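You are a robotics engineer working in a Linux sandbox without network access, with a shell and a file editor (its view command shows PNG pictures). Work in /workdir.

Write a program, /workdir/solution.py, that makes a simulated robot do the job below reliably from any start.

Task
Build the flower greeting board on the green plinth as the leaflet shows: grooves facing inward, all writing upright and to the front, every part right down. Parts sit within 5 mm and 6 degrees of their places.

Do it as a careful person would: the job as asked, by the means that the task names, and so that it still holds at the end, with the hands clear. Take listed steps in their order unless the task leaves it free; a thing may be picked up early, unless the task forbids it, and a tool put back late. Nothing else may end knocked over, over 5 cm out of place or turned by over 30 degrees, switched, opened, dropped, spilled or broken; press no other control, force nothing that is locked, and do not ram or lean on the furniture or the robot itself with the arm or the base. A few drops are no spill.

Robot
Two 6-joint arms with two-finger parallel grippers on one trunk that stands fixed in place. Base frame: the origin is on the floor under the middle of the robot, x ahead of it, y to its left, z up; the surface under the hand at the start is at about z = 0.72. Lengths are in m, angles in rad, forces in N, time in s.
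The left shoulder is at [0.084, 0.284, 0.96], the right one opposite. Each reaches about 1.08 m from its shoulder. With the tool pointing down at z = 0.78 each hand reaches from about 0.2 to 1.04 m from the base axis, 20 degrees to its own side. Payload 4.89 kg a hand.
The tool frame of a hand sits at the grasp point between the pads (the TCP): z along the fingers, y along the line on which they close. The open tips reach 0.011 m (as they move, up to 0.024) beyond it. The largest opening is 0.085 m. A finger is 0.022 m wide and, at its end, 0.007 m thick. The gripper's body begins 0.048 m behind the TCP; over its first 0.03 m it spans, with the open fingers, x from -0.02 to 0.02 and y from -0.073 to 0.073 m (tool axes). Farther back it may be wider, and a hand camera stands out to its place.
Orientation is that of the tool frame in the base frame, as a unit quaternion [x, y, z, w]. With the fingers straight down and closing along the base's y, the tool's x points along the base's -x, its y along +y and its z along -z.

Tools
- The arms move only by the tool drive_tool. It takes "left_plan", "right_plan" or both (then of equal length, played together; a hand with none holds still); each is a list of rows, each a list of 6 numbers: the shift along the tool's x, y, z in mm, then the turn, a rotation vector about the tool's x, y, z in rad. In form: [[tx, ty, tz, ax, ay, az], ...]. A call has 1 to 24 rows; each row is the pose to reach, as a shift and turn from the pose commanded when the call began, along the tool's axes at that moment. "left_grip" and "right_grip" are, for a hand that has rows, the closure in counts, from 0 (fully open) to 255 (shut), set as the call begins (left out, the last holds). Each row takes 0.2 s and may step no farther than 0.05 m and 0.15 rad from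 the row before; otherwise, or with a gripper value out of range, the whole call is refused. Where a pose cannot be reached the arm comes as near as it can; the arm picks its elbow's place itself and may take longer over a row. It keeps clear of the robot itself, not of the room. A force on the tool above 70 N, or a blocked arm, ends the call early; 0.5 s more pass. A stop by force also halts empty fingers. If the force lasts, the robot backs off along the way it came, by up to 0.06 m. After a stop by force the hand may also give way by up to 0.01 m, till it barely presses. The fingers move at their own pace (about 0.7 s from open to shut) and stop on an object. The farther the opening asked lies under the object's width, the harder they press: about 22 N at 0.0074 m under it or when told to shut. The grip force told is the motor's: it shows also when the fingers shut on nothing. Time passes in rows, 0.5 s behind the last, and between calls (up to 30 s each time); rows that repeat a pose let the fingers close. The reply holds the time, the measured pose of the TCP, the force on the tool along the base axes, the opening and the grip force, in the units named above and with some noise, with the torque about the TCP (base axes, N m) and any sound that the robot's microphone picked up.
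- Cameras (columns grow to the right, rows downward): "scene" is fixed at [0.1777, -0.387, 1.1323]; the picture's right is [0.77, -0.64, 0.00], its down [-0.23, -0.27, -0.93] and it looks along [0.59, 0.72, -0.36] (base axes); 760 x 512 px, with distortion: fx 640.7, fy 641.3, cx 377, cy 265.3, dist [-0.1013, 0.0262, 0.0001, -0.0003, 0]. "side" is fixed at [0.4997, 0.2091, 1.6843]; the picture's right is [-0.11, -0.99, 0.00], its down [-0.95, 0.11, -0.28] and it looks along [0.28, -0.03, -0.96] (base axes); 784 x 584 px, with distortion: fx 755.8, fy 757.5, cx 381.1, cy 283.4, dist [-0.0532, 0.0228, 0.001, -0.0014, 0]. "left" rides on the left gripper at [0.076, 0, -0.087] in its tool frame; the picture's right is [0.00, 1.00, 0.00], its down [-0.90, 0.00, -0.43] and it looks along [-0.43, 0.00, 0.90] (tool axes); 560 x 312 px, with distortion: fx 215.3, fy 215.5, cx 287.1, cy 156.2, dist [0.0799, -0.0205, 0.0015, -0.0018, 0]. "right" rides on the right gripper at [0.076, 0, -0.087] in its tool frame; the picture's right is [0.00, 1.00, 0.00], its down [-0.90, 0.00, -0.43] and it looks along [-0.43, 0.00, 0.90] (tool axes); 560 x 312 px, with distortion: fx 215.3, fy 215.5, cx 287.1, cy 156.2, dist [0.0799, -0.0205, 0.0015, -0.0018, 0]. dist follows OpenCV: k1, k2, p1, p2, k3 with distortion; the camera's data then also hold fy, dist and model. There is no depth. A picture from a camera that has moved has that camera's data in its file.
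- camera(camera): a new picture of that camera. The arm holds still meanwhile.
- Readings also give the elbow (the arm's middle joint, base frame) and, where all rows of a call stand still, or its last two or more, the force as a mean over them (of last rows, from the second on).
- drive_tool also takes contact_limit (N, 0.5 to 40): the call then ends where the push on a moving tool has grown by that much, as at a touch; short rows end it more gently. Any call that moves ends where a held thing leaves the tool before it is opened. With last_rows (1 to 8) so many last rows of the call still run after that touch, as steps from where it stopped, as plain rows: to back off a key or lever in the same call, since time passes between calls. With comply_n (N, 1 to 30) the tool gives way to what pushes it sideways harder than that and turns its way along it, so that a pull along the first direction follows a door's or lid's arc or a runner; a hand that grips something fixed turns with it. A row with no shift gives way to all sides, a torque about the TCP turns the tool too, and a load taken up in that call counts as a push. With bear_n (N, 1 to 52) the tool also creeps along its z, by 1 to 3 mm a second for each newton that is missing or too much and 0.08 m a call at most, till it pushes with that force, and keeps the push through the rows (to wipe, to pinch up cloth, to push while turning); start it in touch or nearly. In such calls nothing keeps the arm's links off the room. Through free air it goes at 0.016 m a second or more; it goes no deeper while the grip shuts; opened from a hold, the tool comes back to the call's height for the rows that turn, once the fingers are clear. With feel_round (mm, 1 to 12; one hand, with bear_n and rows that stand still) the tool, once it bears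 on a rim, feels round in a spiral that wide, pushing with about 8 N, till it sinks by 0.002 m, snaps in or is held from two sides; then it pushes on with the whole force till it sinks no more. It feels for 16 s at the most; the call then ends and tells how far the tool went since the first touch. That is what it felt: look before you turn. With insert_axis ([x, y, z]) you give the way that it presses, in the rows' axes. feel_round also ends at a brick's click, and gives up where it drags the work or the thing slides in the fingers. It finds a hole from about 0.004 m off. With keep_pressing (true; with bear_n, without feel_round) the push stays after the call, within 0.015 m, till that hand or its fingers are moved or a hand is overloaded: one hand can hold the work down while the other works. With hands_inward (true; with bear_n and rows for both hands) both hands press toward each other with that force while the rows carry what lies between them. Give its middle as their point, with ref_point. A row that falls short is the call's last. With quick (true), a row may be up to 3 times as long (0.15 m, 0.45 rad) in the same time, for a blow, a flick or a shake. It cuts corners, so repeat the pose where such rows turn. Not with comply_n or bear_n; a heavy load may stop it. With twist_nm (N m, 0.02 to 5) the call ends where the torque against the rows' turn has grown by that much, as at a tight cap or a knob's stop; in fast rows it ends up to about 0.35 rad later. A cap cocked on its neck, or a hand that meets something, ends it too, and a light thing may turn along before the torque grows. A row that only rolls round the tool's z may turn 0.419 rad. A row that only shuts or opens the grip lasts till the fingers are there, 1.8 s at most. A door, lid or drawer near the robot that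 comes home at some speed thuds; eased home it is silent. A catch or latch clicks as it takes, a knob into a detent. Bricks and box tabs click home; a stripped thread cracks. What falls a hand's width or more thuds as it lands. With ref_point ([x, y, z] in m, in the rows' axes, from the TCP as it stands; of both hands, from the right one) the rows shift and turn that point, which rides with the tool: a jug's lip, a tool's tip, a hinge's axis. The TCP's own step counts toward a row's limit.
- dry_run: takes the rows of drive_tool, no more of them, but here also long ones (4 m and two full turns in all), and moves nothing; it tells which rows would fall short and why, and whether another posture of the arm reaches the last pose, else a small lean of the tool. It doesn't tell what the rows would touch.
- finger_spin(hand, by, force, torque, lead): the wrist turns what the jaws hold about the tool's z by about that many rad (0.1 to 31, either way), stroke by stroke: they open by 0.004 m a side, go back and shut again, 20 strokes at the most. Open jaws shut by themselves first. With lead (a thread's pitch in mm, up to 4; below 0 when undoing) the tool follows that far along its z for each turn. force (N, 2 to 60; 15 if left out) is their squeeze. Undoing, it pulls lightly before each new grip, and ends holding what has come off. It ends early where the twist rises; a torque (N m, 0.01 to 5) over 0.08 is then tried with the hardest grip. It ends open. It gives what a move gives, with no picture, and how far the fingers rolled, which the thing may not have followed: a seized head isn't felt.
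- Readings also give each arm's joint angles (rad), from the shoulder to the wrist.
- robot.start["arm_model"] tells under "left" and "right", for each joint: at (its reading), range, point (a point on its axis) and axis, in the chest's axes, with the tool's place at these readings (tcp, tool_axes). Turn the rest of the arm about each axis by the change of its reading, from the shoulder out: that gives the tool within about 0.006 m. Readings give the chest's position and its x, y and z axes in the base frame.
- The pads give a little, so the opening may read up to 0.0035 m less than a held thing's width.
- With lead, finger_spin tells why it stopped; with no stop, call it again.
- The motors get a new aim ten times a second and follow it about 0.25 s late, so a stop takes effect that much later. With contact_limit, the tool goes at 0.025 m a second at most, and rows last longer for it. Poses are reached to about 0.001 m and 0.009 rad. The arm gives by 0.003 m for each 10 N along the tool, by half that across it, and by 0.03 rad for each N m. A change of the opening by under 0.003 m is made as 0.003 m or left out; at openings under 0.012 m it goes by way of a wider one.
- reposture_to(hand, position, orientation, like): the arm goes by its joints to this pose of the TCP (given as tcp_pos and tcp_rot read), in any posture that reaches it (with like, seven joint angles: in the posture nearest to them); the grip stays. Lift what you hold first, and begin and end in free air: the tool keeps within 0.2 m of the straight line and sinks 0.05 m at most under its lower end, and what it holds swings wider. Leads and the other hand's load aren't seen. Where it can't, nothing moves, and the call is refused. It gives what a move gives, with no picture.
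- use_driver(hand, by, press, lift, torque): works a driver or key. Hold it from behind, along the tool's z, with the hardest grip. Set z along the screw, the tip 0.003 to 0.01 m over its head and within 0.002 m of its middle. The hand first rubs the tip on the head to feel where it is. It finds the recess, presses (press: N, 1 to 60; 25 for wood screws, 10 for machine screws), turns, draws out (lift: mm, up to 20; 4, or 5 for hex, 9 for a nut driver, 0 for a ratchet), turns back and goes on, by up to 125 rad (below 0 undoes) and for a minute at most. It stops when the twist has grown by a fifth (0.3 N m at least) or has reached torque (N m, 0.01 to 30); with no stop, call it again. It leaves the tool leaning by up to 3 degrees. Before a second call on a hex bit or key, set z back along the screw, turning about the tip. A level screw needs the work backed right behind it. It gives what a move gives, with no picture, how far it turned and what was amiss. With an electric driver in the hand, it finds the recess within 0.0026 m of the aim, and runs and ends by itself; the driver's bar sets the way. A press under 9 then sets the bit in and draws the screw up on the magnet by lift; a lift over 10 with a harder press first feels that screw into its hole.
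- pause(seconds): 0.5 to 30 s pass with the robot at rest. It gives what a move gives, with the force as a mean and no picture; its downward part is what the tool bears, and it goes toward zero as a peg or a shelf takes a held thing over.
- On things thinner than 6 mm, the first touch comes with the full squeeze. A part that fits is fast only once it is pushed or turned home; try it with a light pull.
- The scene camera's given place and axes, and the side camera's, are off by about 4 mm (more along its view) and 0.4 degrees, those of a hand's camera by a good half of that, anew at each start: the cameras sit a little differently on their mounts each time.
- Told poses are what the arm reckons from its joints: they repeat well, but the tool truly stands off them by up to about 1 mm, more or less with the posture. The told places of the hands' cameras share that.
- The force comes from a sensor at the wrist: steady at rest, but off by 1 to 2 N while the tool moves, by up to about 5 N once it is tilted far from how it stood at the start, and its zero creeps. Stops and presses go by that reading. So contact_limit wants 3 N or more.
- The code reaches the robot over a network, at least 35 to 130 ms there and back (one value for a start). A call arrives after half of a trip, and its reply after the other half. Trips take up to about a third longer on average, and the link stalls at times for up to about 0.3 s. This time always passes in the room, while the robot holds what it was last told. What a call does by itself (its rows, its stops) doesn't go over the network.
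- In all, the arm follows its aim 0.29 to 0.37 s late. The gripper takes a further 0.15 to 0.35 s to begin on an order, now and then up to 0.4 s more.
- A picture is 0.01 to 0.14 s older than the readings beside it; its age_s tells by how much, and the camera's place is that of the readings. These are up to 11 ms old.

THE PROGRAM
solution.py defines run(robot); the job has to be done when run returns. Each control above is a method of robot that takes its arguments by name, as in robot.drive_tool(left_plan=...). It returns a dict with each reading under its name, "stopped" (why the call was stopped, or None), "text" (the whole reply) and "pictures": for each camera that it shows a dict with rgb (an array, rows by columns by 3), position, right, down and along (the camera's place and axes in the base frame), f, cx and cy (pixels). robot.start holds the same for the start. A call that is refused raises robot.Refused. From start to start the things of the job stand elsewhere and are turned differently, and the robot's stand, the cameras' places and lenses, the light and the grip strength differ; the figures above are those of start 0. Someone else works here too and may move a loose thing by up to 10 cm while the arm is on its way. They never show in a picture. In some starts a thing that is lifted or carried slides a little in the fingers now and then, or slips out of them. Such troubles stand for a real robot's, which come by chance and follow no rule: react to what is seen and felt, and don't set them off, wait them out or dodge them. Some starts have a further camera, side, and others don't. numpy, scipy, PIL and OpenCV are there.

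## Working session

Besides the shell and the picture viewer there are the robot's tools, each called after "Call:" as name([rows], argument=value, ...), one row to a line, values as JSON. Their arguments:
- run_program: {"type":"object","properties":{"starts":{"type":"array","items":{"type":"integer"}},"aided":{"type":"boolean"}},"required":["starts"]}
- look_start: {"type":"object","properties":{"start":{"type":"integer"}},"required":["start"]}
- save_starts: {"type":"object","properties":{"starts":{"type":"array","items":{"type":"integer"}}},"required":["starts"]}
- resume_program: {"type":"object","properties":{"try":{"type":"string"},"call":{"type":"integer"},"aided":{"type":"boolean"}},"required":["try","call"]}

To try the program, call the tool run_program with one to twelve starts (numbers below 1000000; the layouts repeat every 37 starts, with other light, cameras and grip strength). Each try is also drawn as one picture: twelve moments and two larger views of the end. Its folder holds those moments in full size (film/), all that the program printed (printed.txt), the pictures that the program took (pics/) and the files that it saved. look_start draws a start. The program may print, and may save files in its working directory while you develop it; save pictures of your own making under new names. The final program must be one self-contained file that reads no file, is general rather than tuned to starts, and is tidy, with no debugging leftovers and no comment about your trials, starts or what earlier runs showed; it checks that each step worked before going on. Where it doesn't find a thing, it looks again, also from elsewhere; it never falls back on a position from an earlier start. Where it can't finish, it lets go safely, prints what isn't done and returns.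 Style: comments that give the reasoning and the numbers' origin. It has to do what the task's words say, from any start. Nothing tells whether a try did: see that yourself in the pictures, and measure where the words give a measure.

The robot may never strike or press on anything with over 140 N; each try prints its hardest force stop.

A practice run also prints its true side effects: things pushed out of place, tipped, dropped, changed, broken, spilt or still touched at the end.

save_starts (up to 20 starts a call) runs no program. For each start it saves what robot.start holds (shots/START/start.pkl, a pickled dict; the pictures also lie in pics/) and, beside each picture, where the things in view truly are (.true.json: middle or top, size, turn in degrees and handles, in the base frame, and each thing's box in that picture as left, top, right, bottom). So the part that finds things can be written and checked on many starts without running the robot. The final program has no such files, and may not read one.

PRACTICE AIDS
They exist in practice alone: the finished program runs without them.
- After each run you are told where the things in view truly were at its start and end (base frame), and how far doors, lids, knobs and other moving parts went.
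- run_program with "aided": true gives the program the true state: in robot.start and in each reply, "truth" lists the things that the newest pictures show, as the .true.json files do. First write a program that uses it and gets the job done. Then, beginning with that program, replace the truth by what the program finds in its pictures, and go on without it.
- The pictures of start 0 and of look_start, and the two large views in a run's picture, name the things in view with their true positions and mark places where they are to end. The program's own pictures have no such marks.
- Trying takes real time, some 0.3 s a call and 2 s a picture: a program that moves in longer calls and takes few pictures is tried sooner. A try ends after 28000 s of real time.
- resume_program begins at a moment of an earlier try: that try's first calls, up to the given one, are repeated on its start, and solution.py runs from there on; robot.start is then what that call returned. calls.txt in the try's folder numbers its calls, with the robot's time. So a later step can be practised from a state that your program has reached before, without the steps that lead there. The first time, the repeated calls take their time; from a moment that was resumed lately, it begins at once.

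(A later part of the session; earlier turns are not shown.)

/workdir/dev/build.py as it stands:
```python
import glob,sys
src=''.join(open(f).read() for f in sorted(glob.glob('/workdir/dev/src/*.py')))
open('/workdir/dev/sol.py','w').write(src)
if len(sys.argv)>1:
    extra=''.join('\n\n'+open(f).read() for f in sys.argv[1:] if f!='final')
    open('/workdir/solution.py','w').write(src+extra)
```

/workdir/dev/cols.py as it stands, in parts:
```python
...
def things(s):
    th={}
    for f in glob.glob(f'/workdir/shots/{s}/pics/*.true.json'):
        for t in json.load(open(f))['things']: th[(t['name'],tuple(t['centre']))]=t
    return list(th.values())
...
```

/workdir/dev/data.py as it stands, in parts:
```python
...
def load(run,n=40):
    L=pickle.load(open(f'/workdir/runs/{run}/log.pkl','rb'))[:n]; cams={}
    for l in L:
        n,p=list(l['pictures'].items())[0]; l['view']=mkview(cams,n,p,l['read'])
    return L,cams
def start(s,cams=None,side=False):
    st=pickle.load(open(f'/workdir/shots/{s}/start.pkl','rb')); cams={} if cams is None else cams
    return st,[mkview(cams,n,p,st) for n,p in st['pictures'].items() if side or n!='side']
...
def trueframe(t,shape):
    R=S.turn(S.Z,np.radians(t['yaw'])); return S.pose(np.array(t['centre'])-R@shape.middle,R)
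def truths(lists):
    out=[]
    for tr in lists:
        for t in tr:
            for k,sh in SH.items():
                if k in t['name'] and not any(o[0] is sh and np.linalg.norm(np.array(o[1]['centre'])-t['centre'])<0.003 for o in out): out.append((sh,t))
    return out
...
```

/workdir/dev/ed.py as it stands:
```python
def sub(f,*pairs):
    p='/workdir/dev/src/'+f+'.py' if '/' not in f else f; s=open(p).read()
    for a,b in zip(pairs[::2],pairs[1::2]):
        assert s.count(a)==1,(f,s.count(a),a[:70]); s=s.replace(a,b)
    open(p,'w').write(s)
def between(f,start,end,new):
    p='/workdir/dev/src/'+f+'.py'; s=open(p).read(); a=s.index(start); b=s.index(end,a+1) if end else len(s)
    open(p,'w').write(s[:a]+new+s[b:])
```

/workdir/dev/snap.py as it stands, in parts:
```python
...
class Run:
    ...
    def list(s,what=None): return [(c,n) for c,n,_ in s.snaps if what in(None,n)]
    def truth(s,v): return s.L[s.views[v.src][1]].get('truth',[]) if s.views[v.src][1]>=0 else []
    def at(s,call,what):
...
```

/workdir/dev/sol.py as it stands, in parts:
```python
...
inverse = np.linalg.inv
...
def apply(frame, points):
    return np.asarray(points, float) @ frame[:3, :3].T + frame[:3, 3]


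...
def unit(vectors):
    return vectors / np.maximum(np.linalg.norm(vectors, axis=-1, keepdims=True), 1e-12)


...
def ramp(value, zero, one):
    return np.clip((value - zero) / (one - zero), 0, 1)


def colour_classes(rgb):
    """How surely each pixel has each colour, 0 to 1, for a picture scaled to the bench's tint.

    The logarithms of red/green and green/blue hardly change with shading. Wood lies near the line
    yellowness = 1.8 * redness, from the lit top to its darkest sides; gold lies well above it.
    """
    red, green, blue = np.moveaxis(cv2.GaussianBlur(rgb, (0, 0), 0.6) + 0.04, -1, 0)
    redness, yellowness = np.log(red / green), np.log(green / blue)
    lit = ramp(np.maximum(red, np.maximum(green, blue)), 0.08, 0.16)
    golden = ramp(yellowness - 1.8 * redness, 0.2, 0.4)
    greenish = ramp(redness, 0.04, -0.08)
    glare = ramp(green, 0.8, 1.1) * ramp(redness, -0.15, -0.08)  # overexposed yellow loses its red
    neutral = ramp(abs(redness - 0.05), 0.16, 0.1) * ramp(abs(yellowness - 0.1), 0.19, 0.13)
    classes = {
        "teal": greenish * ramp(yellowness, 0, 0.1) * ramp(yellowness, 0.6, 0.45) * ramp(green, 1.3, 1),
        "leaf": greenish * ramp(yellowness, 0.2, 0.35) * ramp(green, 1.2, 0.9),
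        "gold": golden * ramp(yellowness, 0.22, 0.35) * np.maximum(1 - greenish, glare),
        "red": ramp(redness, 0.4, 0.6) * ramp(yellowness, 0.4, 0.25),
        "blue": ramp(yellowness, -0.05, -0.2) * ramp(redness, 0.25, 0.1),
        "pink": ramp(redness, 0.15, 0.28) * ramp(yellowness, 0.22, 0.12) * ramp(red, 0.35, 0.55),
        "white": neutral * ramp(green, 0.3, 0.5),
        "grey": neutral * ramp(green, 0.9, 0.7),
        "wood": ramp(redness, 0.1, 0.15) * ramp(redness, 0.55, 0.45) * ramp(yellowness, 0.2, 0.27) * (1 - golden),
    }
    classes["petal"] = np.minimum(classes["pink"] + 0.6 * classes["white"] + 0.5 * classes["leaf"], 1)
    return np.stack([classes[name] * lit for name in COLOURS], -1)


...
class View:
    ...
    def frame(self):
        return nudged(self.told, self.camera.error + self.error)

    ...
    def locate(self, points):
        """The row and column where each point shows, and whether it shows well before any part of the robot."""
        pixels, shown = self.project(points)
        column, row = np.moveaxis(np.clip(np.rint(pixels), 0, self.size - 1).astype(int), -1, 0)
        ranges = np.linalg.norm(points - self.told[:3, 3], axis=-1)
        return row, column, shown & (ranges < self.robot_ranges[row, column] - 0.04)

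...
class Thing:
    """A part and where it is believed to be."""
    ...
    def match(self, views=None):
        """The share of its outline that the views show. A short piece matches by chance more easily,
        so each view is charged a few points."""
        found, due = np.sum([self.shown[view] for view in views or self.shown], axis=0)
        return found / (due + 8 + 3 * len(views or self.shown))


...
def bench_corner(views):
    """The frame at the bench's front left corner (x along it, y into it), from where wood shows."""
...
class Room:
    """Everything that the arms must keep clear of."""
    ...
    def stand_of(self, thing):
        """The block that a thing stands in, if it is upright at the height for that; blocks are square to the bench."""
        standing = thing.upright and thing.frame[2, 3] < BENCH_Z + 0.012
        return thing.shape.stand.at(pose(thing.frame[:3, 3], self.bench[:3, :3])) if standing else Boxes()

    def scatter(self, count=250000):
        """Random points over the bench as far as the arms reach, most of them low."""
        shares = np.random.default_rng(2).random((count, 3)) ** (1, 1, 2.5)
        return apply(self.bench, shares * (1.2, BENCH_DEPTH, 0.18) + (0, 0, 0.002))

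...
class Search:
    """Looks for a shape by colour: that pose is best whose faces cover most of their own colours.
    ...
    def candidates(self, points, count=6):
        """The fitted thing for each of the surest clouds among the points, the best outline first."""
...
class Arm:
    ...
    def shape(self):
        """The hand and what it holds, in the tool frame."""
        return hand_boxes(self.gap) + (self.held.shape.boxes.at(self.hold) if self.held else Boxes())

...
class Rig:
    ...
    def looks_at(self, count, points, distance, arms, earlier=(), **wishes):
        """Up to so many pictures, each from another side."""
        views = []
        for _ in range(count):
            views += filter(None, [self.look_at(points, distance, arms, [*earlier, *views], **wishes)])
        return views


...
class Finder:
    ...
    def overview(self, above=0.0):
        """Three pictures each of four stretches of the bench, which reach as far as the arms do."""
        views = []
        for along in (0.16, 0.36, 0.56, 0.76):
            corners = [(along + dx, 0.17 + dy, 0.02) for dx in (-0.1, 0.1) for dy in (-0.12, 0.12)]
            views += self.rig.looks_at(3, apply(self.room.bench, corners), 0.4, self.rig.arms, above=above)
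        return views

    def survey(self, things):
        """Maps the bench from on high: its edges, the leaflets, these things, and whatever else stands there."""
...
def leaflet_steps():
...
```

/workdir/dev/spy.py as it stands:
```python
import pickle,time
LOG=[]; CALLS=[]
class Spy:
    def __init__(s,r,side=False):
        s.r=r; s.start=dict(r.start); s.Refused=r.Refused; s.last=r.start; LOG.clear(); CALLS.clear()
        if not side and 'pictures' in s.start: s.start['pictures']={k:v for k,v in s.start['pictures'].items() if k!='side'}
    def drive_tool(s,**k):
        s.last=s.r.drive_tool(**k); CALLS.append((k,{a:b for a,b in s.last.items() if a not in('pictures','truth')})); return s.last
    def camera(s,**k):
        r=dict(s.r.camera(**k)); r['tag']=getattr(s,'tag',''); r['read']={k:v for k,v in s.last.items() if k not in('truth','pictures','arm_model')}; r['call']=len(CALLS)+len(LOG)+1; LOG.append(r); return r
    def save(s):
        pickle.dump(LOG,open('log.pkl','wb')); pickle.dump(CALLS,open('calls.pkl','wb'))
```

```bash
cd /workdir/dev; cat > /tmp/a.py <<'EOF'
import sys; sys.path.insert(0,'/workdir/dev')
from snap import *
import os
def st(v,P):
    r,c,ok=v.locate(P); x=cv2.GaussianBlur(v.rgb,(0,0),.6)[r[ok],c[ok]]+.04
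    return np.c_[np.log(x[:,0]/x[:,1]),np.log(x[:,1]/x[:,2]),x[:,1]]
run=sys.argv[1]
L,cams=load(run,14); T=truths([l.get('truth',[]) for l in L]); tt=[t for sh,t in T if sh is S.CARD]
F=trueframe(tt[0],S.CARD); A=[];B=[];C=[]
for l in L:
    v=l['view']; e=S.unit(S.apply(S.inverse(F),v.frame[:3,3])-[0,0,.025]); s=np.sign(e[1])
    if v.camera.name not in S.HANDS: continue
    B.append(st(v,S.apply(F,[(x,y,-.006) for x in np.linspace(-.06,.06,19) for y in(-.045,-.04,.04,.045) if y*s>0])))
    C.append(st(v,S.apply(F,[(x,s*.009,.009) for x in np.linspace(-.03,.03,19)])))
    if abs(e[1])>.3: A.append(st(v,S.apply(F,[(x,s*.0015,z) for x in np.linspace(-.022,.022,9) for z in(.02,.025,.03)])))
f=lambda X:' '.join('%.2f/%.2f/%.2f'%tuple(q) for q in np.percentile(np.concatenate(X),(5,50,95),axis=0).T) if X else '-'
print(run[4:],'card',f(A),'| bench',f(B),'| stand',f(C))
EOF
for r in 011_start1 011_start2 008_start6 008_start9 008_start23 008_start32 008_start35 008_start22 008_start16; do timeout 60 python /tmp/a.py $r 2>&1 | tail -1; done
```

```text
start1 card 0.10/0.17/0.20 0.16/0.23/0.25 0.54/0.87/1.46 | bench 0.19/0.26/0.33 0.29/0.34/0.51 0.61/1.00/1.30 | stand 0.24/0.27/0.30 0.25/0.29/0.33 0.52/0.70/0.90
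start2 card 0.09/0.14/0.19 0.07/0.16/0.24 0.63/0.93/1.31 | bench 0.20/0.28/0.34 0.29/0.34/0.50 0.43/0.85/1.22 | stand 0.25/0.28/0.31 0.25/0.30/0.35 0.52/0.64/0.81
start6 card 0.10/0.14/0.21 0.10/0.19/0.96 0.58/0.78/1.31 | bench 0.17/0.20/0.31 0.29/0.36/0.94 0.40/1.01/1.37 | stand 0.17/0.26/0.33 0.26/0.35/1.65 0.42/0.81/1.08
start9 card 0.06/0.12/0.20 0.09/0.15/0.88 0.65/1.28/1.66 | bench 0.17/0.21/0.31 0.26/0.35/0.40 0.80/1.18/1.46 | stand 0.16/0.28/0.31 0.24/0.35/1.40 0.58/0.79/1.38
start23 card 0.11/0.19/0.21 0.09/0.24/0.30 0.55/0.70/1.13 | bench 0.18/0.25/0.34 0.25/0.35/1.43 0.41/0.92/1.22 | stand 0.22/0.27/0.30 0.20/0.29/0.37 0.48/0.64/0.82
start32 card 0.10/0.17/0.19 0.14/0.22/0.36 0.59/0.76/1.17 | bench 0.20/0.28/0.40 0.27/0.35/0.82 0.36/0.98/1.14 | stand 0.24/0.27/0.40 0.26/0.36/0.68 0.35/0.55/1.05
start35 card 0.21/0.23/0.26 0.25/0.28/0.33 0.56/0.62/0.73 | bench 0.21/0.28/0.33 0.30/0.38/0.86 0.75/0.97/1.23 | stand 0.26/0.30/0.35 0.27/0.34/0.43 0.56/0.66/0.82
start22 card 0.10/0.12/0.19 0.09/0.15/0.23 0.59/1.02/1.23 | bench 0.17/0.20/0.34 0.30/0.35/0.76 0.51/1.15/1.39 | stand 0.22/0.26/0.29 0.23/0.29/0.35 0.57/0.76/0.89
start16 card 0.11/0.18/0.21 0.11/0.22/0.26 0.65/0.77/1.16 | bench 0.19/0.22/0.33 0.29/0.33/0.61 0.59/1.08/1.26 | stand 0.26/0.28/0.30 0.26/0.30/0.36 0.58/0.68/0.82
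```

```bash
cd /workdir/dev; python - <<'EOF'
from ed import *
sub('30_view','''    neutral = ramp(abs(redness - 0.05), 0.16, 0.1) * ramp(abs(yellowness - 0.1), 0.19, 0.13)
''','''    # An upright white face takes on some of the bench's warmth, which itself is 0.58 by this sum.
    neutral = (ramp(abs(redness - 0.08), 0.19, 0.13) * ramp(abs(yellowness - 0.11), 0.2, 0.14)
               * ramp(redness + yellowness, 0.5, 0.43))
''')
sub('85_find','''        """Three pictures each of four stretches of the bench, which reach as far as the arms do."""
        views = []
        for along in (0.16, 0.36, 0.56, 0.76):
            corners = [(along + dx, 0.17 + dy, 0.02) for dx in (-0.1, 0.1) for dy in (-0.12, 0.12)]
            views += self.rig.looks_at(3, apply(self.room.bench, corners), 0.4, self.rig.arms, above=above)
''','''        """Three pictures each of four stretches of the bench, which reach as far as the arms do.
        One of the three is from the front, which the flat parts face."""
        views, bench, arms = [], self.room.bench, [arm for arm in self.rig.arms if not arm.held]
        for along in (0.16, 0.36, 0.56, 0.76):
            corners = apply(bench, [(along + dx, 0.17 + dy, 0.02) for dx in (-0.1, 0.1) for dy in (-0.12, 0.12)])
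            front = self.rig.looks_at(1, corners, 0.4, arms, facing=[unit(Z - bench[:3, 1])], above=above)
            views += front + self.rig.looks_at(2, corners, 0.4, arms, front, above=above)
''')
EOF
cat > t_survey.py <<'EOF'
from snap import *
import time,os
if sys.argv[1][:3]<'011':
    L,cams=load(sys.argv[1],12); views=[l['view'] for l in L]; T=truths([l.get('truth',[]) for l in L]); first=start(int(sys.argv[1][9:]),cams)[1]
else:
    R=Run(sys.argv[1]); n=int(sys.argv[2]) if len(sys.argv)>2 else 0
    c=R.list('overview')[n][0]; job,(views,)=R.at(c,'overview'); first=job.rig.first_views; T=truths([R.truth(v) for v in views])
room=S.Room(S.bench_corner(first+views)); out=[]
parts=sorted((s.part for s in S.leaflet_steps()),key=lambda p:-p.shape.length); t0=time.process_time()
for th in [S.Thing(S.LEAFLET,np.eye(4)) for _ in range(2)]+[S.Thing(S.PLINTH,np.eye(4))]+parts:
    f=S.Search(th,views,room,0).candidates(room.scatter())
    def e(x):
        tt=[t for sh,t in T if sh is x.shape]
        return round(1000*min(np.linalg.norm(x.middle-t['centre']) for t in tt)) if tt else ''
    out.append('%s %.2f:%s'%(th.shape.name[:4],f[0].match(),e(f[0])) if f else th.shape.name[:4]+' none')
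    if f and f[0].match()>0.4: th.frame=f[0].frame; room.things.append(th); room.stands[th]=room.stand_of(th)
print(sys.argv[1],', '.join(out),'%.0fs'%(time.process_time()-t0))
EOF
python build.py; export OMP_NUM_THREADS=1 OPENBLAS_NUM_THREADS=1; echo 011_start1 011_start2 008_start6 008_start9 008_start23 008_start32 008_start35 008_start22 008_start16 | xargs -n1 -P2 timeout 250 python t_survey.py
```

```text
011_start2 leaf 0.84:, leaf 0.77:, plin 0.87:2, crow 0.76:3, red  0.86:4, blue 0.86:2, post 0.67:2, post 0.61:6, name 0.76:0, posy 0.61:2, posy 0.58:3 62s
011_start1 leaf 0.93:, leaf 0.86:, plin 0.84:1, crow 0.68:4, red  0.85:3, blue 0.86:2, post 0.69:1, post 0.60:6, name 0.68:1, posy 0.64:2, posy 0.58:1 62s
008_start6 leaf 0.81:, leaf 0.80:, plin 0.83:1, crow 0.79:3, red  0.83:1, blue 0.85:1, post 0.63:4, post 0.61:6, name 0.71:1, posy 0.67:1, posy 0.57:1 59s
008_start9 leaf 0.74:, leaf 0.68:, plin 0.74:2, crow 0.75:3, red  0.81:2, blue 0.82:4, post 0.55:12, post 0.53:11, name 0.71:1, posy 0.65:1, posy 0.55:2 61s
008_start23 leaf 0.84:, leaf 0.79:, plin 0.81:1, crow 0.81:4, red  0.89:2, blue 0.87:1, post 0.61:1, post 0.50:4, name 0.62:1, posy 0.67:1, posy 0.54:1 52s
008_start32 leaf 0.84:, leaf 0.18:, plin 0.87:1, crow 0.83:2, red  0.86:1, blue 0.84:1, post 0.67:2, post 0.49:3, name 0.37:343, posy 0.66:1, posy 0.61:1 51s
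008_start35 leaf 0.84:, leaf 0.13:, plin 0.76:3, crow 0.76:5, red  0.88:4, blue 0.82:4, post 0.67:2, post 0.51:4, name 0.21:374, posy 0.58:3, posy 0.49:2 36s
008_start22 leaf 0.80:, leaf 0.74:, plin 0.79:3, crow 0.62:4, red  0.83:3, blue 0.84:3, post 0.62:2, post 0.61:3, name 0.70:0, posy 0.64:2, posy 0.49:3 61s
008_start16 leaf 0.81:, leaf 0.77:, plin 0.82:1, crow 0.75:2, red  0.87:3, blue 0.88:2, post 0.59:3, post 0.69:1, name 0.70:1, posy 0.64:1, posy 0.62:1 60s
```

```bash
cd /workdir; python dev/build.py dev/spy.py dev/x_debug.py
```

```text
(no output)
```

Call:
run_program(starts=[1,2,35], aided=true)

```text
start 1: the program ran to its end; ended at 663 s after 308 calls; force stops 0; side effects: none; picture: runs/012_start1/film.png
truly, at the start (base frame, m): green plinth middle [0.833, 0.124, 0.734], turned -92.0 degrees; red lettered panel middle [0.668, 0.355, 0.759], turned -90.0 degrees; blue lettered panel middle [0.732, 0.355, 0.759], turned -90.0 degrees; gold grooved post middle [0.785, -0.065, 0.812], turned -180.0 degrees; yellow posy middle [0.856, -0.063, 0.748], turned -177.0 degrees; gold grooved post middle [0.785, -0.145, 0.812], turned -180.0 degrees; yellow posy middle [0.963, -0.087, 0.748], turned 89.0 degrees; pink flower crown middle [0.697, 0.096, 0.751], turned -105.0 degrees; white name card middle [0.67, -0.105, 0.745], turned -90.0 degrees; narrow pink petal cup middle [0.745, -0.242, 0.749], turned -90.0 degrees; sleeve with two leaves middle [0.745, -0.325, 0.747], turned -90.0 degrees; flower board leaflet middle [1.018, 0.24, 0.853], turned -88.0 degrees; stem with a brass nut middle [0.827, -0.242, 0.772], turned -90.0 degrees; wide red petal cup middle [0.827, -0.33, 0.747], turned -90.0 degrees; pale green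 calyx middle [0.745, -0.412, 0.738], turned -90.0 degrees; cream light bud middle [0.827, -0.41, 0.752], turned -90.0 degrees
truly, at the end (base frame, m): green plinth middle [0.833, 0.124, 0.734], turned -92.0 degrees; red lettered panel middle [0.853, 0.124, 0.781], turned -92.0 degrees; blue lettered panel middle [0.853, 0.124, 0.847], turned -92.0 degrees; gold grooved post middle [0.857, 0.223, 0.812], turned -92.0 degrees; yellow posy middle [0.808, 0.212, 0.756], turned -171.0 degrees; gold grooved post middle [0.85, 0.023, 0.812], turned 88.0 degrees; yellow posy middle [0.803, 0.037, 0.756], turned 61.0 degrees; pink flower crown middle [0.854, 0.123, 0.914], turned 88.0 degrees; white name card middle [0.803, 0.125, 0.758], turned -92.0 degrees; narrow pink petal cup middle [0.745, -0.242, 0.749], turned -90.0 degrees; sleeve with two leaves middle [0.745, -0.325, 0.747], turned -90.0 degrees
The board is built.

start 2: the program ran to its end; ended at 909 s after 470 calls; force stops 0; side effects: none; picture: runs/012_start2/film.png
truly, at the start (base frame, m): green plinth middle [0.814, 0.177, 0.734], turned -88.0 degrees; red lettered panel middle [0.618, 0.355, 0.759], turned -90.0 degrees; blue lettered panel middle [0.682, 0.355, 0.759], turned -90.0 degrees; gold grooved post middle [0.735, -0.065, 0.812], turned -180.0 degrees; yellow posy middle [0.832, -0.145, 0.748], turned 97.0 degrees; gold grooved post middle [0.735, -0.145, 0.812], turned -180.0 degrees; yellow posy middle [0.791, -0.029, 0.748], turned 90.0 degrees; pink flower crown middle [0.664, 0.085, 0.751], turned -102.0 degrees; white name card middle [0.62, -0.105, 0.745], turned -90.0 degrees; narrow pink petal cup middle [0.695, -0.242, 0.749], turned -90.0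 degrees; sleeve with two leaves middle [0.695, -0.325, 0.747], turned -90.0 degrees; flower board leaflet middle [0.989, 0.27, 0.853], turned -88.0 degrees; stem with a brass nut middle [0.777, -0.242, 0.772], turned -90.0 degrees; wide red petal cup middle [0.777, -0.33, 0.747], turned -90.0 degrees; pale green calyx middle [0.695, -0.412, 0.738], turned -90.0 degrees
truly, at the end (base frame, m): green plinth middle [0.849, 0.145, 0.734], turned -88.0 degrees; red lettered panel middle [0.861, 0.128, 0.75], turned -99.0 degrees; blue lettered panel middle [0.76, 0.097, 0.748], turned -125.0 degrees; gold grooved post middle [0.865, 0.245, 0.812], turned -88.0 degrees; yellow posy middle [0.91, -0.231, 0.736], turned 57.0 degrees; gold grooved post middle [0.712, 0.109, 0.729], turned -38.0 degrees; yellow posy middle [0.775, -0.13, 0.745], turned -31.0 degrees; pink flower crown middle [0.822, 0.145, 0.788], turned -85.0 degrees; white name card middle [0.62, -0.105, 0.745], turned -90.0 degrees; narrow pink petal cup middle [0.695, -0.242, 0.749], turned -90.0 degrees; sleeve with two leaves middle [0.695, -0.325, 0.747], turned -90.0 degrees; stem with a brass nut middle [0.777, -0.242, 0.772], turned -90.0 degrees
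the left arm did not get through: it fell short; trying again
the left arm did not get through: it fell short; trying again
the plinth is not where it was; trying again
the crown does not seem to sit right; trying again
the crown does not seem to sit right; trying again
the crown does not seem to sit right; trying again
the crown does not seem to sit right; trying again
no hand can take the crown where it is; trying again
Stopped: no hand can take the crown where it is.
Not done: crown, left posy, right posy, name card.

start 35: the program ran to its end; ended at 886 s after 387 calls; force stops 1, the hardest at 106 N; side effects: none; picture: runs/012_start35/film.png
truly, at the start (base frame, m): green plinth middle [0.589, -0.532, 0.734], turned 50.0 degrees; red lettered panel middle [0.653, -0.221, 0.759], turned -135.0 degrees; blue lettered panel middle [0.698, -0.266, 0.759], turned -135.0 degrees; gold grooved post middle [0.439, -0.601, 0.812], turned 135.0 degrees; yellow posy middle [0.458, -0.51, 0.748], turned 28.0 degrees; gold grooved post middle [0.382, -0.657, 0.812], turned 135.0 degrees; yellow posy middle [0.246, -0.624, 0.748], turned -43.0 degrees; pink flower crown middle [0.47, -0.371, 0.751], turned 50.0 degrees; white name card middle [0.329, -0.548, 0.745], turned -135.0 degrees; narrow pink petal cup middle [0.285, -0.698, 0.749], turned -135.0 degrees; stem with a brass nut middle [0.343, -0.756, 0.772], turned -135.0 degrees; sleeve with two leaves middle [0.227, -0.757, 0.747], turned -135.0 degrees; wide red petal cup middle [0.281, -0.818, 0.747], turned -135.0 degrees
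truly, at the end (base frame, m): green plinth middle [0.584, -0.53, 0.734], turned 53.0 degrees; red lettered panel middle [0.567, -0.519, 0.781], turned 54.0 degrees; blue lettered panel middle [0.567, -0.521, 0.847], turned 54.0 degrees; gold grooved post middle [0.508, -0.601, 0.813], turned 53.0 degrees; yellow posy middle [0.553, -0.617, 0.756], turned -170.0 degrees; gold grooved post middle [0.629, -0.436, 0.813], turned -127.0 degrees; yellow posy middle [0.534, -0.279, 0.748], turned 158.0 degrees; pink flower crown middle [0.571, -0.529, 0.922], turned -129.0 degrees; white name card middle [0.329, -0.548, 0.745], turned -135.0 degrees; flower board leaflet middle [0.841, -0.56, 0.853], turned -135.0 degrees
the crown slipped out of the right hand; trying again
the plinth is not where it was; trying again
the plinth's front cannot be told; trying again
the right arm did not get through: stopped in row 18 (right hand): the force on the tool passed its limit at 106 N (the readings are from after the stop); the commanded pose is now the measured one; trying again
the posy cannot be passed to the other hand; trying again
the posy cannot be passed to the other hand; trying again
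the posy cannot be passed to the other hand; trying again
the left arm did not get through: it fell short; trying again
the left arm did not get through: it fell short; trying again
Stopped: the left arm did not get through: it fell short.
Not done: right posy, name card.
```

```bash
cd /workdir; ls -la --time-style=full-iso runs/012_start*/debug.txt | cut -c35-; cut -c1-190 runs/012_start1/debug.txt
```

```text
-01-01 08:28:57.496729547 +0000 runs/012_start1/debug.txt
-01-01 08:34:11.931902109 +0000 runs/012_start2/debug.txt
-01-01 08:32:30.303685217 +0000 runs/012_start35/debug.txt
  27   59s  overview 12
  27   59s survey [('leaf', np.float64(0.86)), ('leaf', np.float64(0.8)), ('plin', np.float64(0.82)), ('crow', np.float64(0.75)), ('red ', np.float64(0.85)), ('blue', np.float64(0.88)), ('po
  33   99s  recognise plinth True 0.83 le114/121 le103/119 le82/105 err[0.5 0.3 -0.0] yaw 0.3 tilt 0.0/0
  33   99s   sides plinth [0.55 -0.96]
  33   99s  found plinth True 3 err[0.5 0.3 -0.0] yaw 0.3 tilt 0.0/0
  53  140s calibrated [('right', '[0.3 -0.2 -0.2 -3.1 -0.4 1.0]'), ('left', '[-1.0 1.9 -1.7 -2.6 -0.4 -0.7]')] 0.91 err[0.6 -0.2 0.0] yaw 0.4 tilt 0.0/0
  53  140s STEP left post
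  59  152s  recognise post True 0.72 ri77/85 ri73/85 ri40/77 err[-0.2 0.7 0.8] yaw 1.3 tilt 0.0/0
  59  152s   sides post [0.55 -0.12 0.00 -0.29]
  59  152s  found post True 3 err[-0.2 0.7 0.8] yaw 1.3 tilt 0.0/0
  66  175s  closed left gap 18.0 tcp [-0 0 165] z [0.00 0.00 -1.00] look 4 le35/48 err[0.5 0.6 1.4] yaw 0.3 tilt 0.2/0
  74  186s  gauge 0.74 le24/39 sc54/61 si26/33 ri63/72 slid [2 1 -1 2 -5 16] err[-0.2 -1.0 -0.4] yaw 0.8 tilt 0.5/0 | pl 0.88
  83  200s  sits True 0.80 le32/46 sc59/66 si23/30 ri78/80 [-0.3 0.5 -2.2 0.3 -3.1 -9.5] [0.60 0.00 -0.02 -0.53]
  83  200s DONE left post err[0.4 -1.1 -1.8] yaw -0.2 tilt 0.2/0 cpu 68
  83  200s STEP right post
  91  221s  recognise post True 0.89 le74/85 le83/85 ri83/85 err[0.7 -0.1 1.3] yaw -89.9 tilt 0.1/0
  91  221s   sides post [-0.24 0.58 -0.28 0.00]
  91  221s  found post True 3 err[0.7 -0.1 1.3] yaw 0.1 tilt 0.1/0
  96  238s  closed right gap 18.0 tcp [-3 0 165] z [0.26 0.00 -0.97] look 5 ri23/25 err[1.2 0.2 1.0] yaw 0.2 tilt 0.3/0
 104  248s  gauge 0.84 ri23/25 sc61/71 si16/17 le70/71 slid [2 1 0 3 -6 -12] err[-0.6 -0.1 1.4] yaw -0.1 tilt 0.6/1 | pl 0.93
 113  263s  sits True 0.82 ri22/26 sc67/78 si17/18 le76/80 [-0.4 -0.4 -2.1 -2.6 -0.1 1.7] [0.00 -0.56 -0.26 0.00]
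 113  263s DONE right post err[0.4 -0.1 -1.6] yaw -0.5 tilt 0.2/0 cpu 73
 113  263s STEP red panel
 120  282s  recognise red panel True 0.91 le73/74 le57/57 le71/73 err[0.6 -0.2 0.2] yaw 0.1 tilt 0.1/0
 123  292s  found red panel True 4 err[0.6 -0.2 0.2] yaw 0.2 tilt 0.3/0
 128  306s  closed left gap 4.8 tcp [-27 0 58] z [-0.26 0.00 -0.97] look 5 le67/67 err[0.3 0.2 0.3] yaw -0.0 tilt 0.3/0
 137  320s  gauge 0.90 le23/23 sc72/74 si50/54 ri90/90 slid [0 1 1 9 -3 4] err[0.5 0.1 0.7] yaw 0.7 tilt 0.6/1 | pl 0.84
 147  342s  sits True 0.87 le64/64 sc24/24 si13/13 ri32/32 [0.4 0.4 -0.3 6.1 1.0 0.9] [0.99 0.00 0.83 0.00]
 147  342s DONE red panel err[1.1 -1.0 -0.3] yaw 0.4 tilt 0.4/0 cpu 79
 147  342s STEP blue panel
 155  362s  recognise blue panel True 0.91 ri69/69 le74/74 le51/52 err[0.5 -0.0 0.1] yaw 0.2 tilt 0.1/0
 157  369s  found blue panel True 4 err[0.4 -0.1 0.2] yaw 0.2 tilt 0.1/0
 161  380s  closed left gap 4.8 tcp [-0 0 58] z [0.00 0.00 -1.00] look 5 le88/89 err[0.7 -0.0 0.3] yaw 0.0 tilt 0.3/0
 169  389s  gauge 0.90 le42/42 sc74/76 si46/51 ri90/91 slid [-1 2 0 22 6 3] err[0.7 -0.1 1.1] yaw -0.1 tilt 1.5/0 | pl 0.75
 174  393s  gauge 0.91 le42/42 sc74/74 si49/53 ri89/90 slid [-0 0 0 1 3 -1] err[1.2 0.6 1.3] yaw 0.4 tilt 0.5/1 | pl 0.75
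 183  411s  sits True 0.86 le64/64 sc37/38 si38/41 ri48/55 [0.2 0.7 -0.8 9.4 12.1 -4.1] [0.57 0.00 0.25 0.00]
 183  411s DONE blue panel err[0.9 -2.3 -0.8] yaw 0.1 tilt 0.9/0 cpu 85
 183  411s STEP crown
 191  431s  recognise crown True 0.84 ri194/204 le111/135 le163/203 err[0.7 0.0 -1.4] yaw 179.8 tilt 0.7/0
 191  431s  found crown True 3 err[0.7 0.0 -1.4] yaw 179.8 tilt 0.7/0
 197  453s  closed left gap 32.0 tcp [-0 0 40] z [0.00 0.00 -1.00] look 4 le86/90 err[1.0 -0.1 -0.9] yaw 179.8 tilt 0.6/0
 206  465s  gauge 0.85 le16/29 sc96/103 si81/89 ri142/155 slid [-0 1 1 21 -1 1] err[0.3 -0.3 0.1] yaw 179.6 tilt 1.4/1 | pl 0.77
 215  479s  sits True 0.85 le69/86 sc122/138 si105/116 ri165/182 [-0.4 0.8 0.7 -2.0 -1.9 -3.1] None
 215  479s DONE crown err[0.2 0.5 -0.4] yaw -179.9 tilt 0.2/0 cpu 90
 215  479s STEP left posy
 222  498s  recognise posy True 0.78 ri43/47 ri31/38 ri29/30 err[0.3 1.0 0.2] yaw -100.2 tilt 0.4/0
 222  498s  found posy True 3 err[0.3 1.0 0.2] yaw -100.2 tilt 0.4/0
 228  521s  closed left gap 35.2 tcp [-2 4 50] z [0.19 -0.46 -0.87] look 0 le40/47 err[0.0 0.7 0.6] yaw -100.4 tilt 0.4/0
 233  527s  gauge 0.59 le33/47 sc15/18 slid [-1 -1 1 29 17 -2] err[0.7 -0.3 1.5] yaw -100.7 tilt 1.7/0 | pl 0.72
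 237  530s  gauge 0.58 le32/46 sc15/19 slid [0 0 -0 11 1 -0] err[1.0 -0.0 1.2] yaw -100.7 tilt 0.9/2 | pl 0.73
 245  544s  sits True 0.63 le29/38 sc23/27 [0.2 -0.6 1.0 3.6 -2.4 1.4] None
 245  544s DONE left posy err[1.1 -0.6 0.4] yaw 79.4 tilt 0.3/2 cpu 96
 245  544s STEP right posy
 251  554s  recognise posy True 0.77 ri43/47 ri32/38 ri40/48 err[-0.1 -0.2 0.2] yaw 115.9 tilt 0.3/0
 251  554s  found posy True 3 err[-0.1 -0.2 0.2] yaw 115.9 tilt 0.3/0
 256  568s  closed right gap 35.5 tcp [4 -2 50] z [-0.46 0.19 -0.87] look 7 ri42/46 err[0.2 0.0 0.5] yaw 116.0 tilt 0.7/0
 262  577s  gauge 0.61 ri36/46 sc12/15 slid [0 0 -0 2 -7 21] err[0.3 -0.1 0.3] yaw 117.5 tilt 0.3/1 | pl 0.72
 264  584s   felt 5 short [-0.0 0.3 2.4] F [-0.5, 0.5, 1.0]
 268  586s  gauge 0.65 ri37/47 sc12/13 slid [0 -0 -0 -11 -14 0] err[0.8 0.1 0.9] yaw 117.5 tilt 1.2/1 | pl 0.72
 276  600s  sits True 0.69 ri31/39 sc29/35 si8/8 [0.6 0.2 0.9 3.7 1.8 -0.0] None
 276  600s DONE right posy err[-0.3 -0.4 0.3] yaw -152.6 tilt 0.2/0 cpu 101
 276  600s STEP name card
 283  618s  recognise name card True 0.79 ri31/33 ri29/33 ri31/33 err[-0.5 0.4 0.1] yaw -179.8 tilt 0.1/0
 285  625s  found name card True 4 err[-0.4 0.4 0.2] yaw 0.3 tilt 0.1/0
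 290  637s  closed right gap 63.9 tcp [0 -2 34] z [0.00 0.50 -0.87] look 3 ri33/33 err[-0.3 0.5 0.5] yaw -0.0 tilt 0.3/0
 295  642s  gauge 0.72 ri34/34 sc12/13 slid [0 0 0 30 -1 3] err[-1.0 -0.2 0.4] yaw -0.3 tilt 1.7/0 | pl 0.70
 299  645s  gauge 0.74 ri34/34 sc14/14 slid [-0 -0 0 -1 5 0] err[-0.7 -0.3 0.5] yaw 0.4 tilt 0.2/2 | pl 0.65
 307  658s  sits True 0.76 ri31/31 sc21/22 si0/0 [0.0 -1.1 -0.1 -0.5 -9.4 -5.6] [0.60 0.00 -0.64 0.00]
 307  658s DONE name card err[-0.5 0.3 -0.1] yaw 0.0 tilt 0.5/3 cpu 107
 308  663s END cpu 107
```

View /workdir/runs/012_start1/film.png

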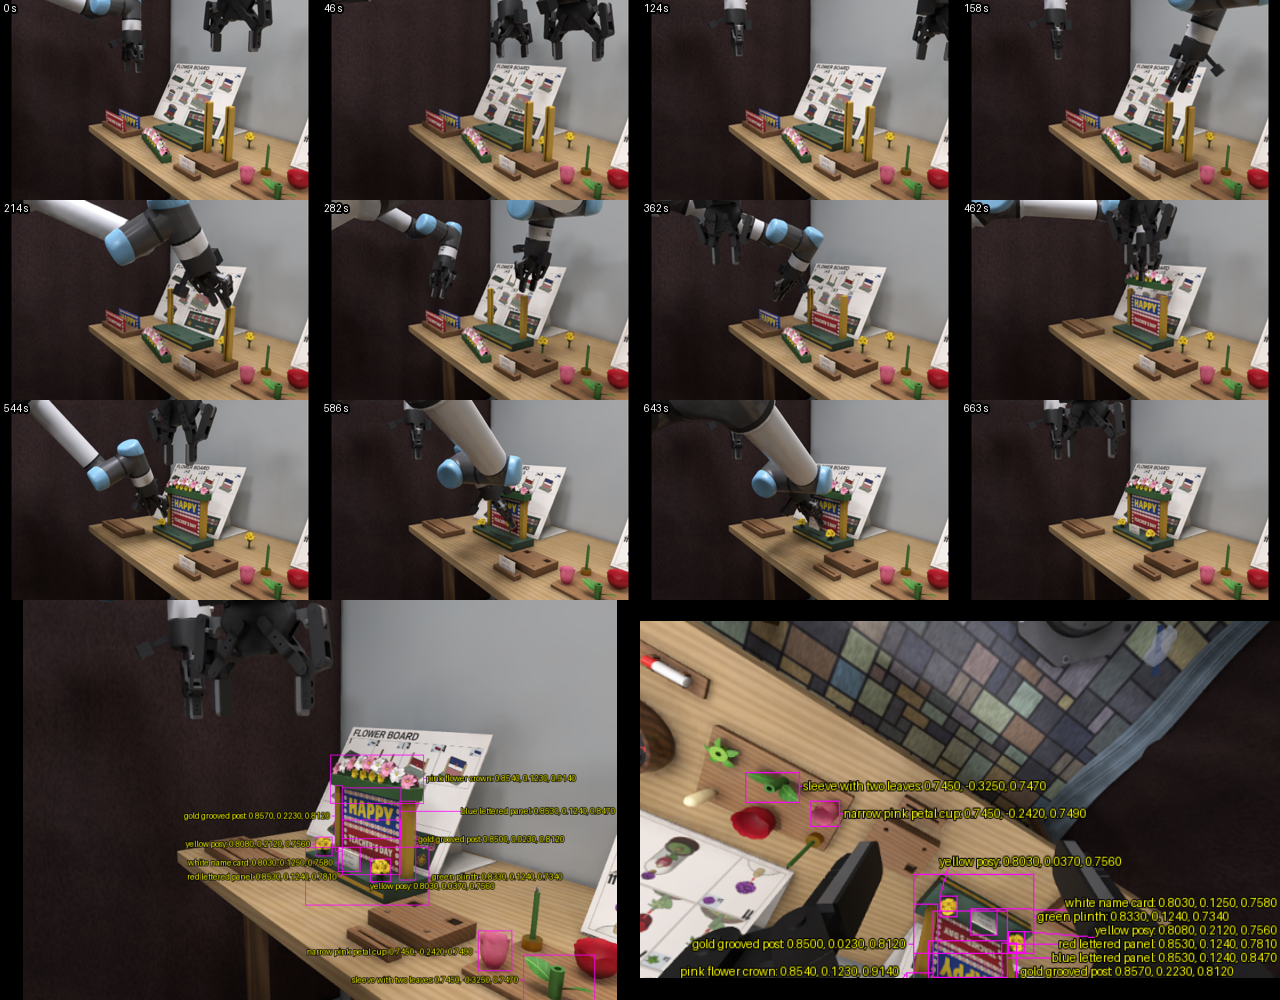

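```bash
cd /workdir; grep -v -E "sides|found|survey" runs/012_start2/debug.txt | awk '/!/{f=1} {a[NR]=$0; if(f&&!s){s=NR}} END{for(i=s-4;i<=NR&&i<s+24;i++)print a[i]}' | cut -c1-170; echo; grep -v -E "found|survey" runs/012_start35/debug.txt | awk '/!/{f=1} {a[NR]=$0; if(f&&!s){s=NR}} END{for(i=s-3;i<=NR;i++)print a[i]}' | cut -c1-160
```

```text
 226  467s   felt 5 short [0.4 -0.4 7.2] F [-0.7, 0.3, 0.8]
 231  469s  gauge 0.85 le23/30 sc55/61 si85/96 ri143/153 slid [-1 0 -0 -2 1 -2] err[0.7 0.4 0.0] yaw 0.5 tilt 0.0/1 | pl 0.73
 233  476s   felt 7 short [0.4 -0.4 7.0] F [-1.0, 0.3, 1.5]
 238  477s  gauge 0.86 le24/31 sc54/61 si86/96 ri143/152 slid [0 -0 0 0 0 2] err[0.8 0.3 -0.3] yaw 0.1 tilt 0.0/1 | pl 0.70
 241  486s  ! drive the left arm did not get through: it fell short
 242  488s  ! drive the left arm did not get through: it fell short
 244  494s STEP crown
 252  502s  gauge 0.82 le22/30 sc56/64 si75/95 ri148/161 slid [1 -0 -2 -4 12 5] err[0.1 0.6 -0.5] yaw 0.1 tilt 0.5/1 | pl 0.03
 252  502s  ! set_in the plinth is not where it was
 260  516s  recognise plinth False 0.22 ri0/9 ri11/38 ri10/38 err[35.1 19.6 -0.1] yaw -160.3 tilt 0.0/0
 290  568s  overview 12
 296  588s  recognise plinth True 0.53 ri56/95 ri30/48 ri23/46 err[0.1 0.1 -0.1] yaw 0.4 tilt 0.0/0
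 301  604s   felt 4 short [0.0 -0.4 29.0] F [-0.6, -0.4, 0.9]
 303  609s  set down
 303  609s STEP crown
 311  624s  recognise crown True 0.81 ri112/142 le171/203 le131/152 err[1.1 0.6 -0.7] yaw -0.3 tilt 0.7/0
 316  641s  closed left gap 32.0 tcp [-0 0 34] z [0.00 0.00 -1.00] look 0 le79/87 err[1.3 0.3 -0.5] yaw -0.2 tilt 0.9/0
 324  649s  gauge 0.83 le21/30 sc44/48 si71/90 ri159/168 slid [-0 -0 0 -4 -4 5] err[-0.3 0.6 0.2] yaw 0.2 tilt 0.5/1 | pl 0.50
 329  652s  gauge 0.82 le19/30 sc41/45 si72/91 ri155/165 slid [0 -1 0 -8 0 4] err[-0.1 -0.2 0.0] yaw 0.9 tilt 0.3/1 | pl 0.46
 338  665s  sits False 0.22 le24/88 sc17/63 si24/86 ri30/179 [-1.3 0.7 1.2 -2.1 -11.8 -0.3] None
 338  665s  ! attempt the crown does not seem to sit right
 340  671s STEP crown
 348  687s  recognise crown True 0.78 ri55/65 le108/126 err[1.3 0.7 -1.8] yaw -179.9 tilt 114.2/115
 353  702s  closed right gap 62.1 tcp [0 17 31] z [-0.00 -1.00 0.00] look ri133/151 err[1.1 -0.3 -0.1] yaw 179.6 tilt 113.6/115
 362  726s  gauge 0.81 ri66/78 le123/153 le163/191 slid [0 0 -0 19 5 5] err[1.0 0.3 -1.6] yaw 179.7 tilt 18.9/19 | pl 0.51
 366  744s  closed left gap 32.0 tcp [-55 0 34] z [-0.00 0.00 -1.00] look le163/191 err[0.8 0.9 -1.2] yaw 179.8 tilt 19.0/19
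 368  748s  handed right -> left
 375  755s  gauge 0.80 le36/43 sc48/56 si34/47 ri141/158 slid [0 -0 1 -1 0 13] err[0.8 0.0 -0.4] yaw -179.5 tilt 0.3/0 | pl 0.66

 193  434s STEP crown
 200  446s  recognise crown True 0.81 le185/200 ri119/151 ri158/201 err[0.0 -0.5 -0.9] yaw 0.0 tilt 0.9/0
 206  466s  closed right gap 32.0 tcp [0 -0 40] z [-0.00 0.00 -1.00] look 1 ri70/93 err[20.0 21.8 -1.5] yaw -0.0 tilt 0.7/0
 208  470s  ! drive the crown slipped out of the right hand
 210  475s STEP crown
 223  500s  recognise crown True 0.82 ri117/147 le171/202 le125/138 err[0.1 0.3 -1.6] yaw 179.8 tilt 0.7/0
 229  518s  closed right gap 32.0 tcp [0 -0 40] z [-0.00 0.00 -1.00] look 8 ri78/95 err[-0.1 0.4 -1.5] yaw -179.8 tilt 0.5/0
 238  531s  gauge 0.82 ri17/29 sc94/103 si45/65 le157/165 slid [1 -0 1 0 -3 -8] err[0.8 -0.3 -0.4] yaw 179.7 tilt 0.5/1 | pl 0.66
 247  544s  sits True 0.83 ri75/90 sc115/127 si41/61 le176/193 [0.2 0.7 0.6 -23.3 -0.3 16.9] None
 247  544s DONE crown err[0.1 0.0 -0.5] yaw 180.0 tilt 1.3/1 cpu 98
 247  544s STEP left posy
 255  562s  recognise posy True 0.59 le29/47 ri28/38 ri31/48 err[0.1 -1.0 0.1] yaw -146.6 tilt 0.2/0
 259  575s  closed right gap 34.8 tcp [-2 -4 50] z [0.19 0.46 -0.87] look 8 ri26/47 err[-0.8 -1.1 1.0] yaw -146.7 tilt 0.6/0
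 269  593s  gauge 0.58 ri33/45 sc8/11 si5/5 slid [-2 1 -0 -2 34 -3] err[-0.8 0.8 0.5] yaw -138.2 tilt 1.9/2 | pl 0.67
 274  596s  gauge 0.61 ri37/46 sc8/12 si4/4 slid [0 -0 0 -13 -9 6] err[-1.7 -0.0 0.5] yaw -137.7 tilt 1.2/1 | pl 0.67
 277  604s   felt 10 short [-0.4 -0.1 3.3] F [0.0, 0.5, 0.9]
 283  608s  sits True 0.66 ri26/35 sc25/31 si18/19 [-1.5 0.4 1.3 -2.1 7.4 -3.7] None
 283  608s DONE left posy err[-0.2 1.1 0.6] yaw -138.0 tilt 0.5/1 cpu 106
 283  608s STEP right posy
 292  634s  recognise posy True 0.58 ri30/44 ri27/36 le28/52 err[-0.2 -0.4 0.9] yaw -102.4 tilt 0.2/0
 298  660s  closed right gap 34.8 tcp [-8 -0 56] z [0.50 -0.00 -0.87] look 2 ri27/46 err[-0.3 0.2 0.6] yaw -102.4 tilt 0.3/0
 307  677s  gauge 0.49 ri33/45 le8/19 slid [-1 1 0 15 14 3] err[-1.2 -0.2 0.3] yaw -107.4 tilt 0.8/1 | pl 0.34
 307  677s  ! set_in the plinth is not where it was
 315  690s  recognise plinth True 0.55 le34/44 le29/40 le22/53 err[-0.3 0.0 -0.0] yaw 0.2 tilt 0.0/0
 315  690s   sides plinth [-0.09 -0.21]
 317  694s   sides plinth [-0.16 -0.21]
 319  695s   sides plinth [-0.23 -0.21]
 321  699s STEP right posy
 323  718s  ! drive the right arm did not get through: stopped in row 18 (right hand): the force on the tool passed its limit at 106 N (the readings are from af
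 327  728s   felt 4 short [0.0 0.6 11.3] F [-1.3, 0.5, -0.1]
 329  733s  set down
 329  733s STEP right posy
 335  742s  recognise posy True 0.76 ri48/59 ri47/54 ri46/56 err[0.2 -0.7 -0.2] yaw 124.9 tilt 131.2/131
 341  763s  closed left gap 6.0 tcp [-3 -3 -5] z [0.18 0.18 0.97] look 6 le53/61 err[-0.3 -0.4 0.7] yaw 125.0 tilt 130.7/131
 342  765s  ! hand_over the posy cannot be passed to the other hand
 344  770s STEP right posy
 344  770s  ! hand_over the posy cannot be passed to the other hand
 346  776s STEP right posy
 346  776s  ! hand_over the posy cannot be passed to the other hand
 350  790s   felt 4 short [-0.1 -0.6 11.2] F [0.2, 0.1, 0.4]
 352  794s  set down
 352  794s STEP right posy
 359  806s  recognise posy True 0.81 le53/60 ri56/63 ri54/63 err[-0.7 0.1 0.2] yaw -78.4 tilt 179.9/180
 365  826s  closed left gap 34.4 tcp [2 4 27] z [-0.10 -0.24 0.97] look 3 le55/63 err[-0.7 0.4 0.9] yaw -78.6 tilt 179.4/180
 373  846s  gauge 0.37 le16/44 ri9/34 ri16/17 slid [-2 4 1 103 42 3] err[-1.0 0.9 0.9] yaw 113.4 tilt 70.4/65 | pl 0.58
 377  860s  closed right gap 36.0 tcp [-4 2 50] z [0.46 -0.19 -0.87] look 4 ri16/17 err[-0.8 0.7 1.7] yaw 113.1 tilt 70.4/65
 379  864s  ! drive the left arm did not get through: it fell short
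 380  866s STEP right posy
 381  867s  ! drive the left arm did not get through: it fell short
 385  882s   felt 4 short [-0.2 0.6 9.7] F [2.2, -1.6, 0.7]
 387  886s  set down
 387  886s END cpu 140
```

```bash
cd /workdir/dev; cat > calls.py <<'EOF'
# calls.py RUN lo hi : the drive calls
import sys,pickle,glob,numpy as np
d=f'/workdir/runs/{sys.argv[1]}'; C=pickle.load(open(d+'/calls.pkl','rb')); pics={l['call'] for l in pickle.load(open(d+'/log.pkl','rb'))}
n=0
for k,r in C:
    n+=1
    while n in pics: n+=1
    if int(sys.argv[2])<=n<=int(sys.argv[3]):
        h='left' if 'left_plan' in k else 'right'; p=k.get(h+'_plan',[[0]*6])
        t=r['text'].split('\n')[0] if r['stopped'] or 'short' in r['text'] or 'reach' in r['text'] else ''
        snd=[x for x in r['text'].split('\n') if 'sound' in x.lower() or 'heard' in x.lower()]
        print(n,h[0],len(p),np.round(p[-1][:3]).astype(int),np.round(p[-1][3:],2),{a:b for a,b in k.items() if 'plan' not in a} or '',r[h+'_tcp_pos'],'F',r[h+'_force'],'gap',r[h+'_finger_gap'],t[:int(sys.argv[4]) if len(sys.argv)>4 else 0],snd or '')
EOF
python calls.py 012_start2 215 248 330; python - <<'EOF'
import pickle
C=pickle.load(open('/workdir/runs/012_start2/calls.pkl','rb'))
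print([r['text'] for k,r in C if 'short' in r['text'] or 'reach' in r['text']][0][:900]); print(list(C[-1][1].keys()))
print({r.get('sound') or r.get('sounds') for k,r in C})
EOF
```

```text
220 l 3 [-5 -6  1] [-0.02 -0.    0.04]  [0.8397, 0.183, 0.9564] F [-0.5, 0.6, -0.5] gap 0.032  
225 l 3 [ 0 -1  0] [-0.01  0.    0.01]  [0.8413, 0.1831, 0.9555] F [-0.5, 0.5, -0.1] gap 0.032  
226 l 14 [ 0  0 23] [-0. -0. -0.] {'contact_limit': 5} [0.8412, 0.1827, 0.9393] F [-0.7, 0.3, 0.8] gap 0.032 time_s: 467.1 
227 l 6 [  0   1 -17] [-0. -0. -0.]  [0.8406, 0.1832, 0.9555] F [-0.8, 0.4, -0.5] gap 0.032  
232 l 3 [ 1  1 -1] [-0. -0. -0.]  [0.8399, 0.1824, 0.9565] F [-0.7, 0.7, -0.3] gap 0.032  
233 l 15 [ 0 -1 24] [0.01 0.01 0.  ] {'contact_limit': 7} [0.8404, 0.1821, 0.9394] F [-1.0, 0.3, 1.5] gap 0.032 time_s: 475.5 
234 l 6 [  0   1 -17] [-0. -0. -0.]  [0.8399, 0.1834, 0.9561] F [-1.1, 0.5, -0.6] gap 0.032  
239 l 3 [1 0 0] [-0. -0.  0.]  [0.8391, 0.1825, 0.956] F [-0.8, 0.6, -0.3] gap 0.032  
240 l 14 [ 0 -1 24] [-0. -0.  0.] {'contact_limit': 10} [0.8402, 0.1808, 0.9373] F [-1.2, -0.7, 8.2] gap 0.032  
241 l 7 [-1  0 17] [-0.  0. -0.] {'contact_limit': 20} [0.84, 0.1806, 0.9303] F [-1.9, -3.1, 25.3] gap 0.032  
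242 l 8 [  1   1 -60] [-0.  0.  0.]  [0.8403, 0.1824, 0.9749] F [-0.9, 0.4, -6.7] gap 0.032  
243 l 8 [  0   2 -60] [ 0.  0. -0.]  [0.8406, 0.1825, 1.0356] F [-0.7, 0.5, -6.8] gap 0.032  
244 r 9 [-54   0 -26] [ 0. -0.  0.]  [0.6625, 0.1176, 1.0766] F [1.6, 3.5, -3.5] gap 0.0851  
245 r 12 [ 149  -51 -224] [-0.23  1.1  -0.36]  [0.4355, -0.0321, 1.0404] F [0.2, -0.2, -0.1] gap 0.0851  
246 l 4 [ 5  3 79] [ 0.   -0.   -0.05]  [0.8343, 0.1775, 0.9561] F [-0.5, 1.0, 0.3] gap 0.032  
247 r 12 [-266  -57   23] [ 0.22 -1.11  0.36]  [0.6619, 0.118, 1.0171] F [0.6, 3.0, -3.3] gap 0.0851  Traceback (most recent call last):
  File "<stdin>", line 3, in <module>
IndexError: list index out of range
```

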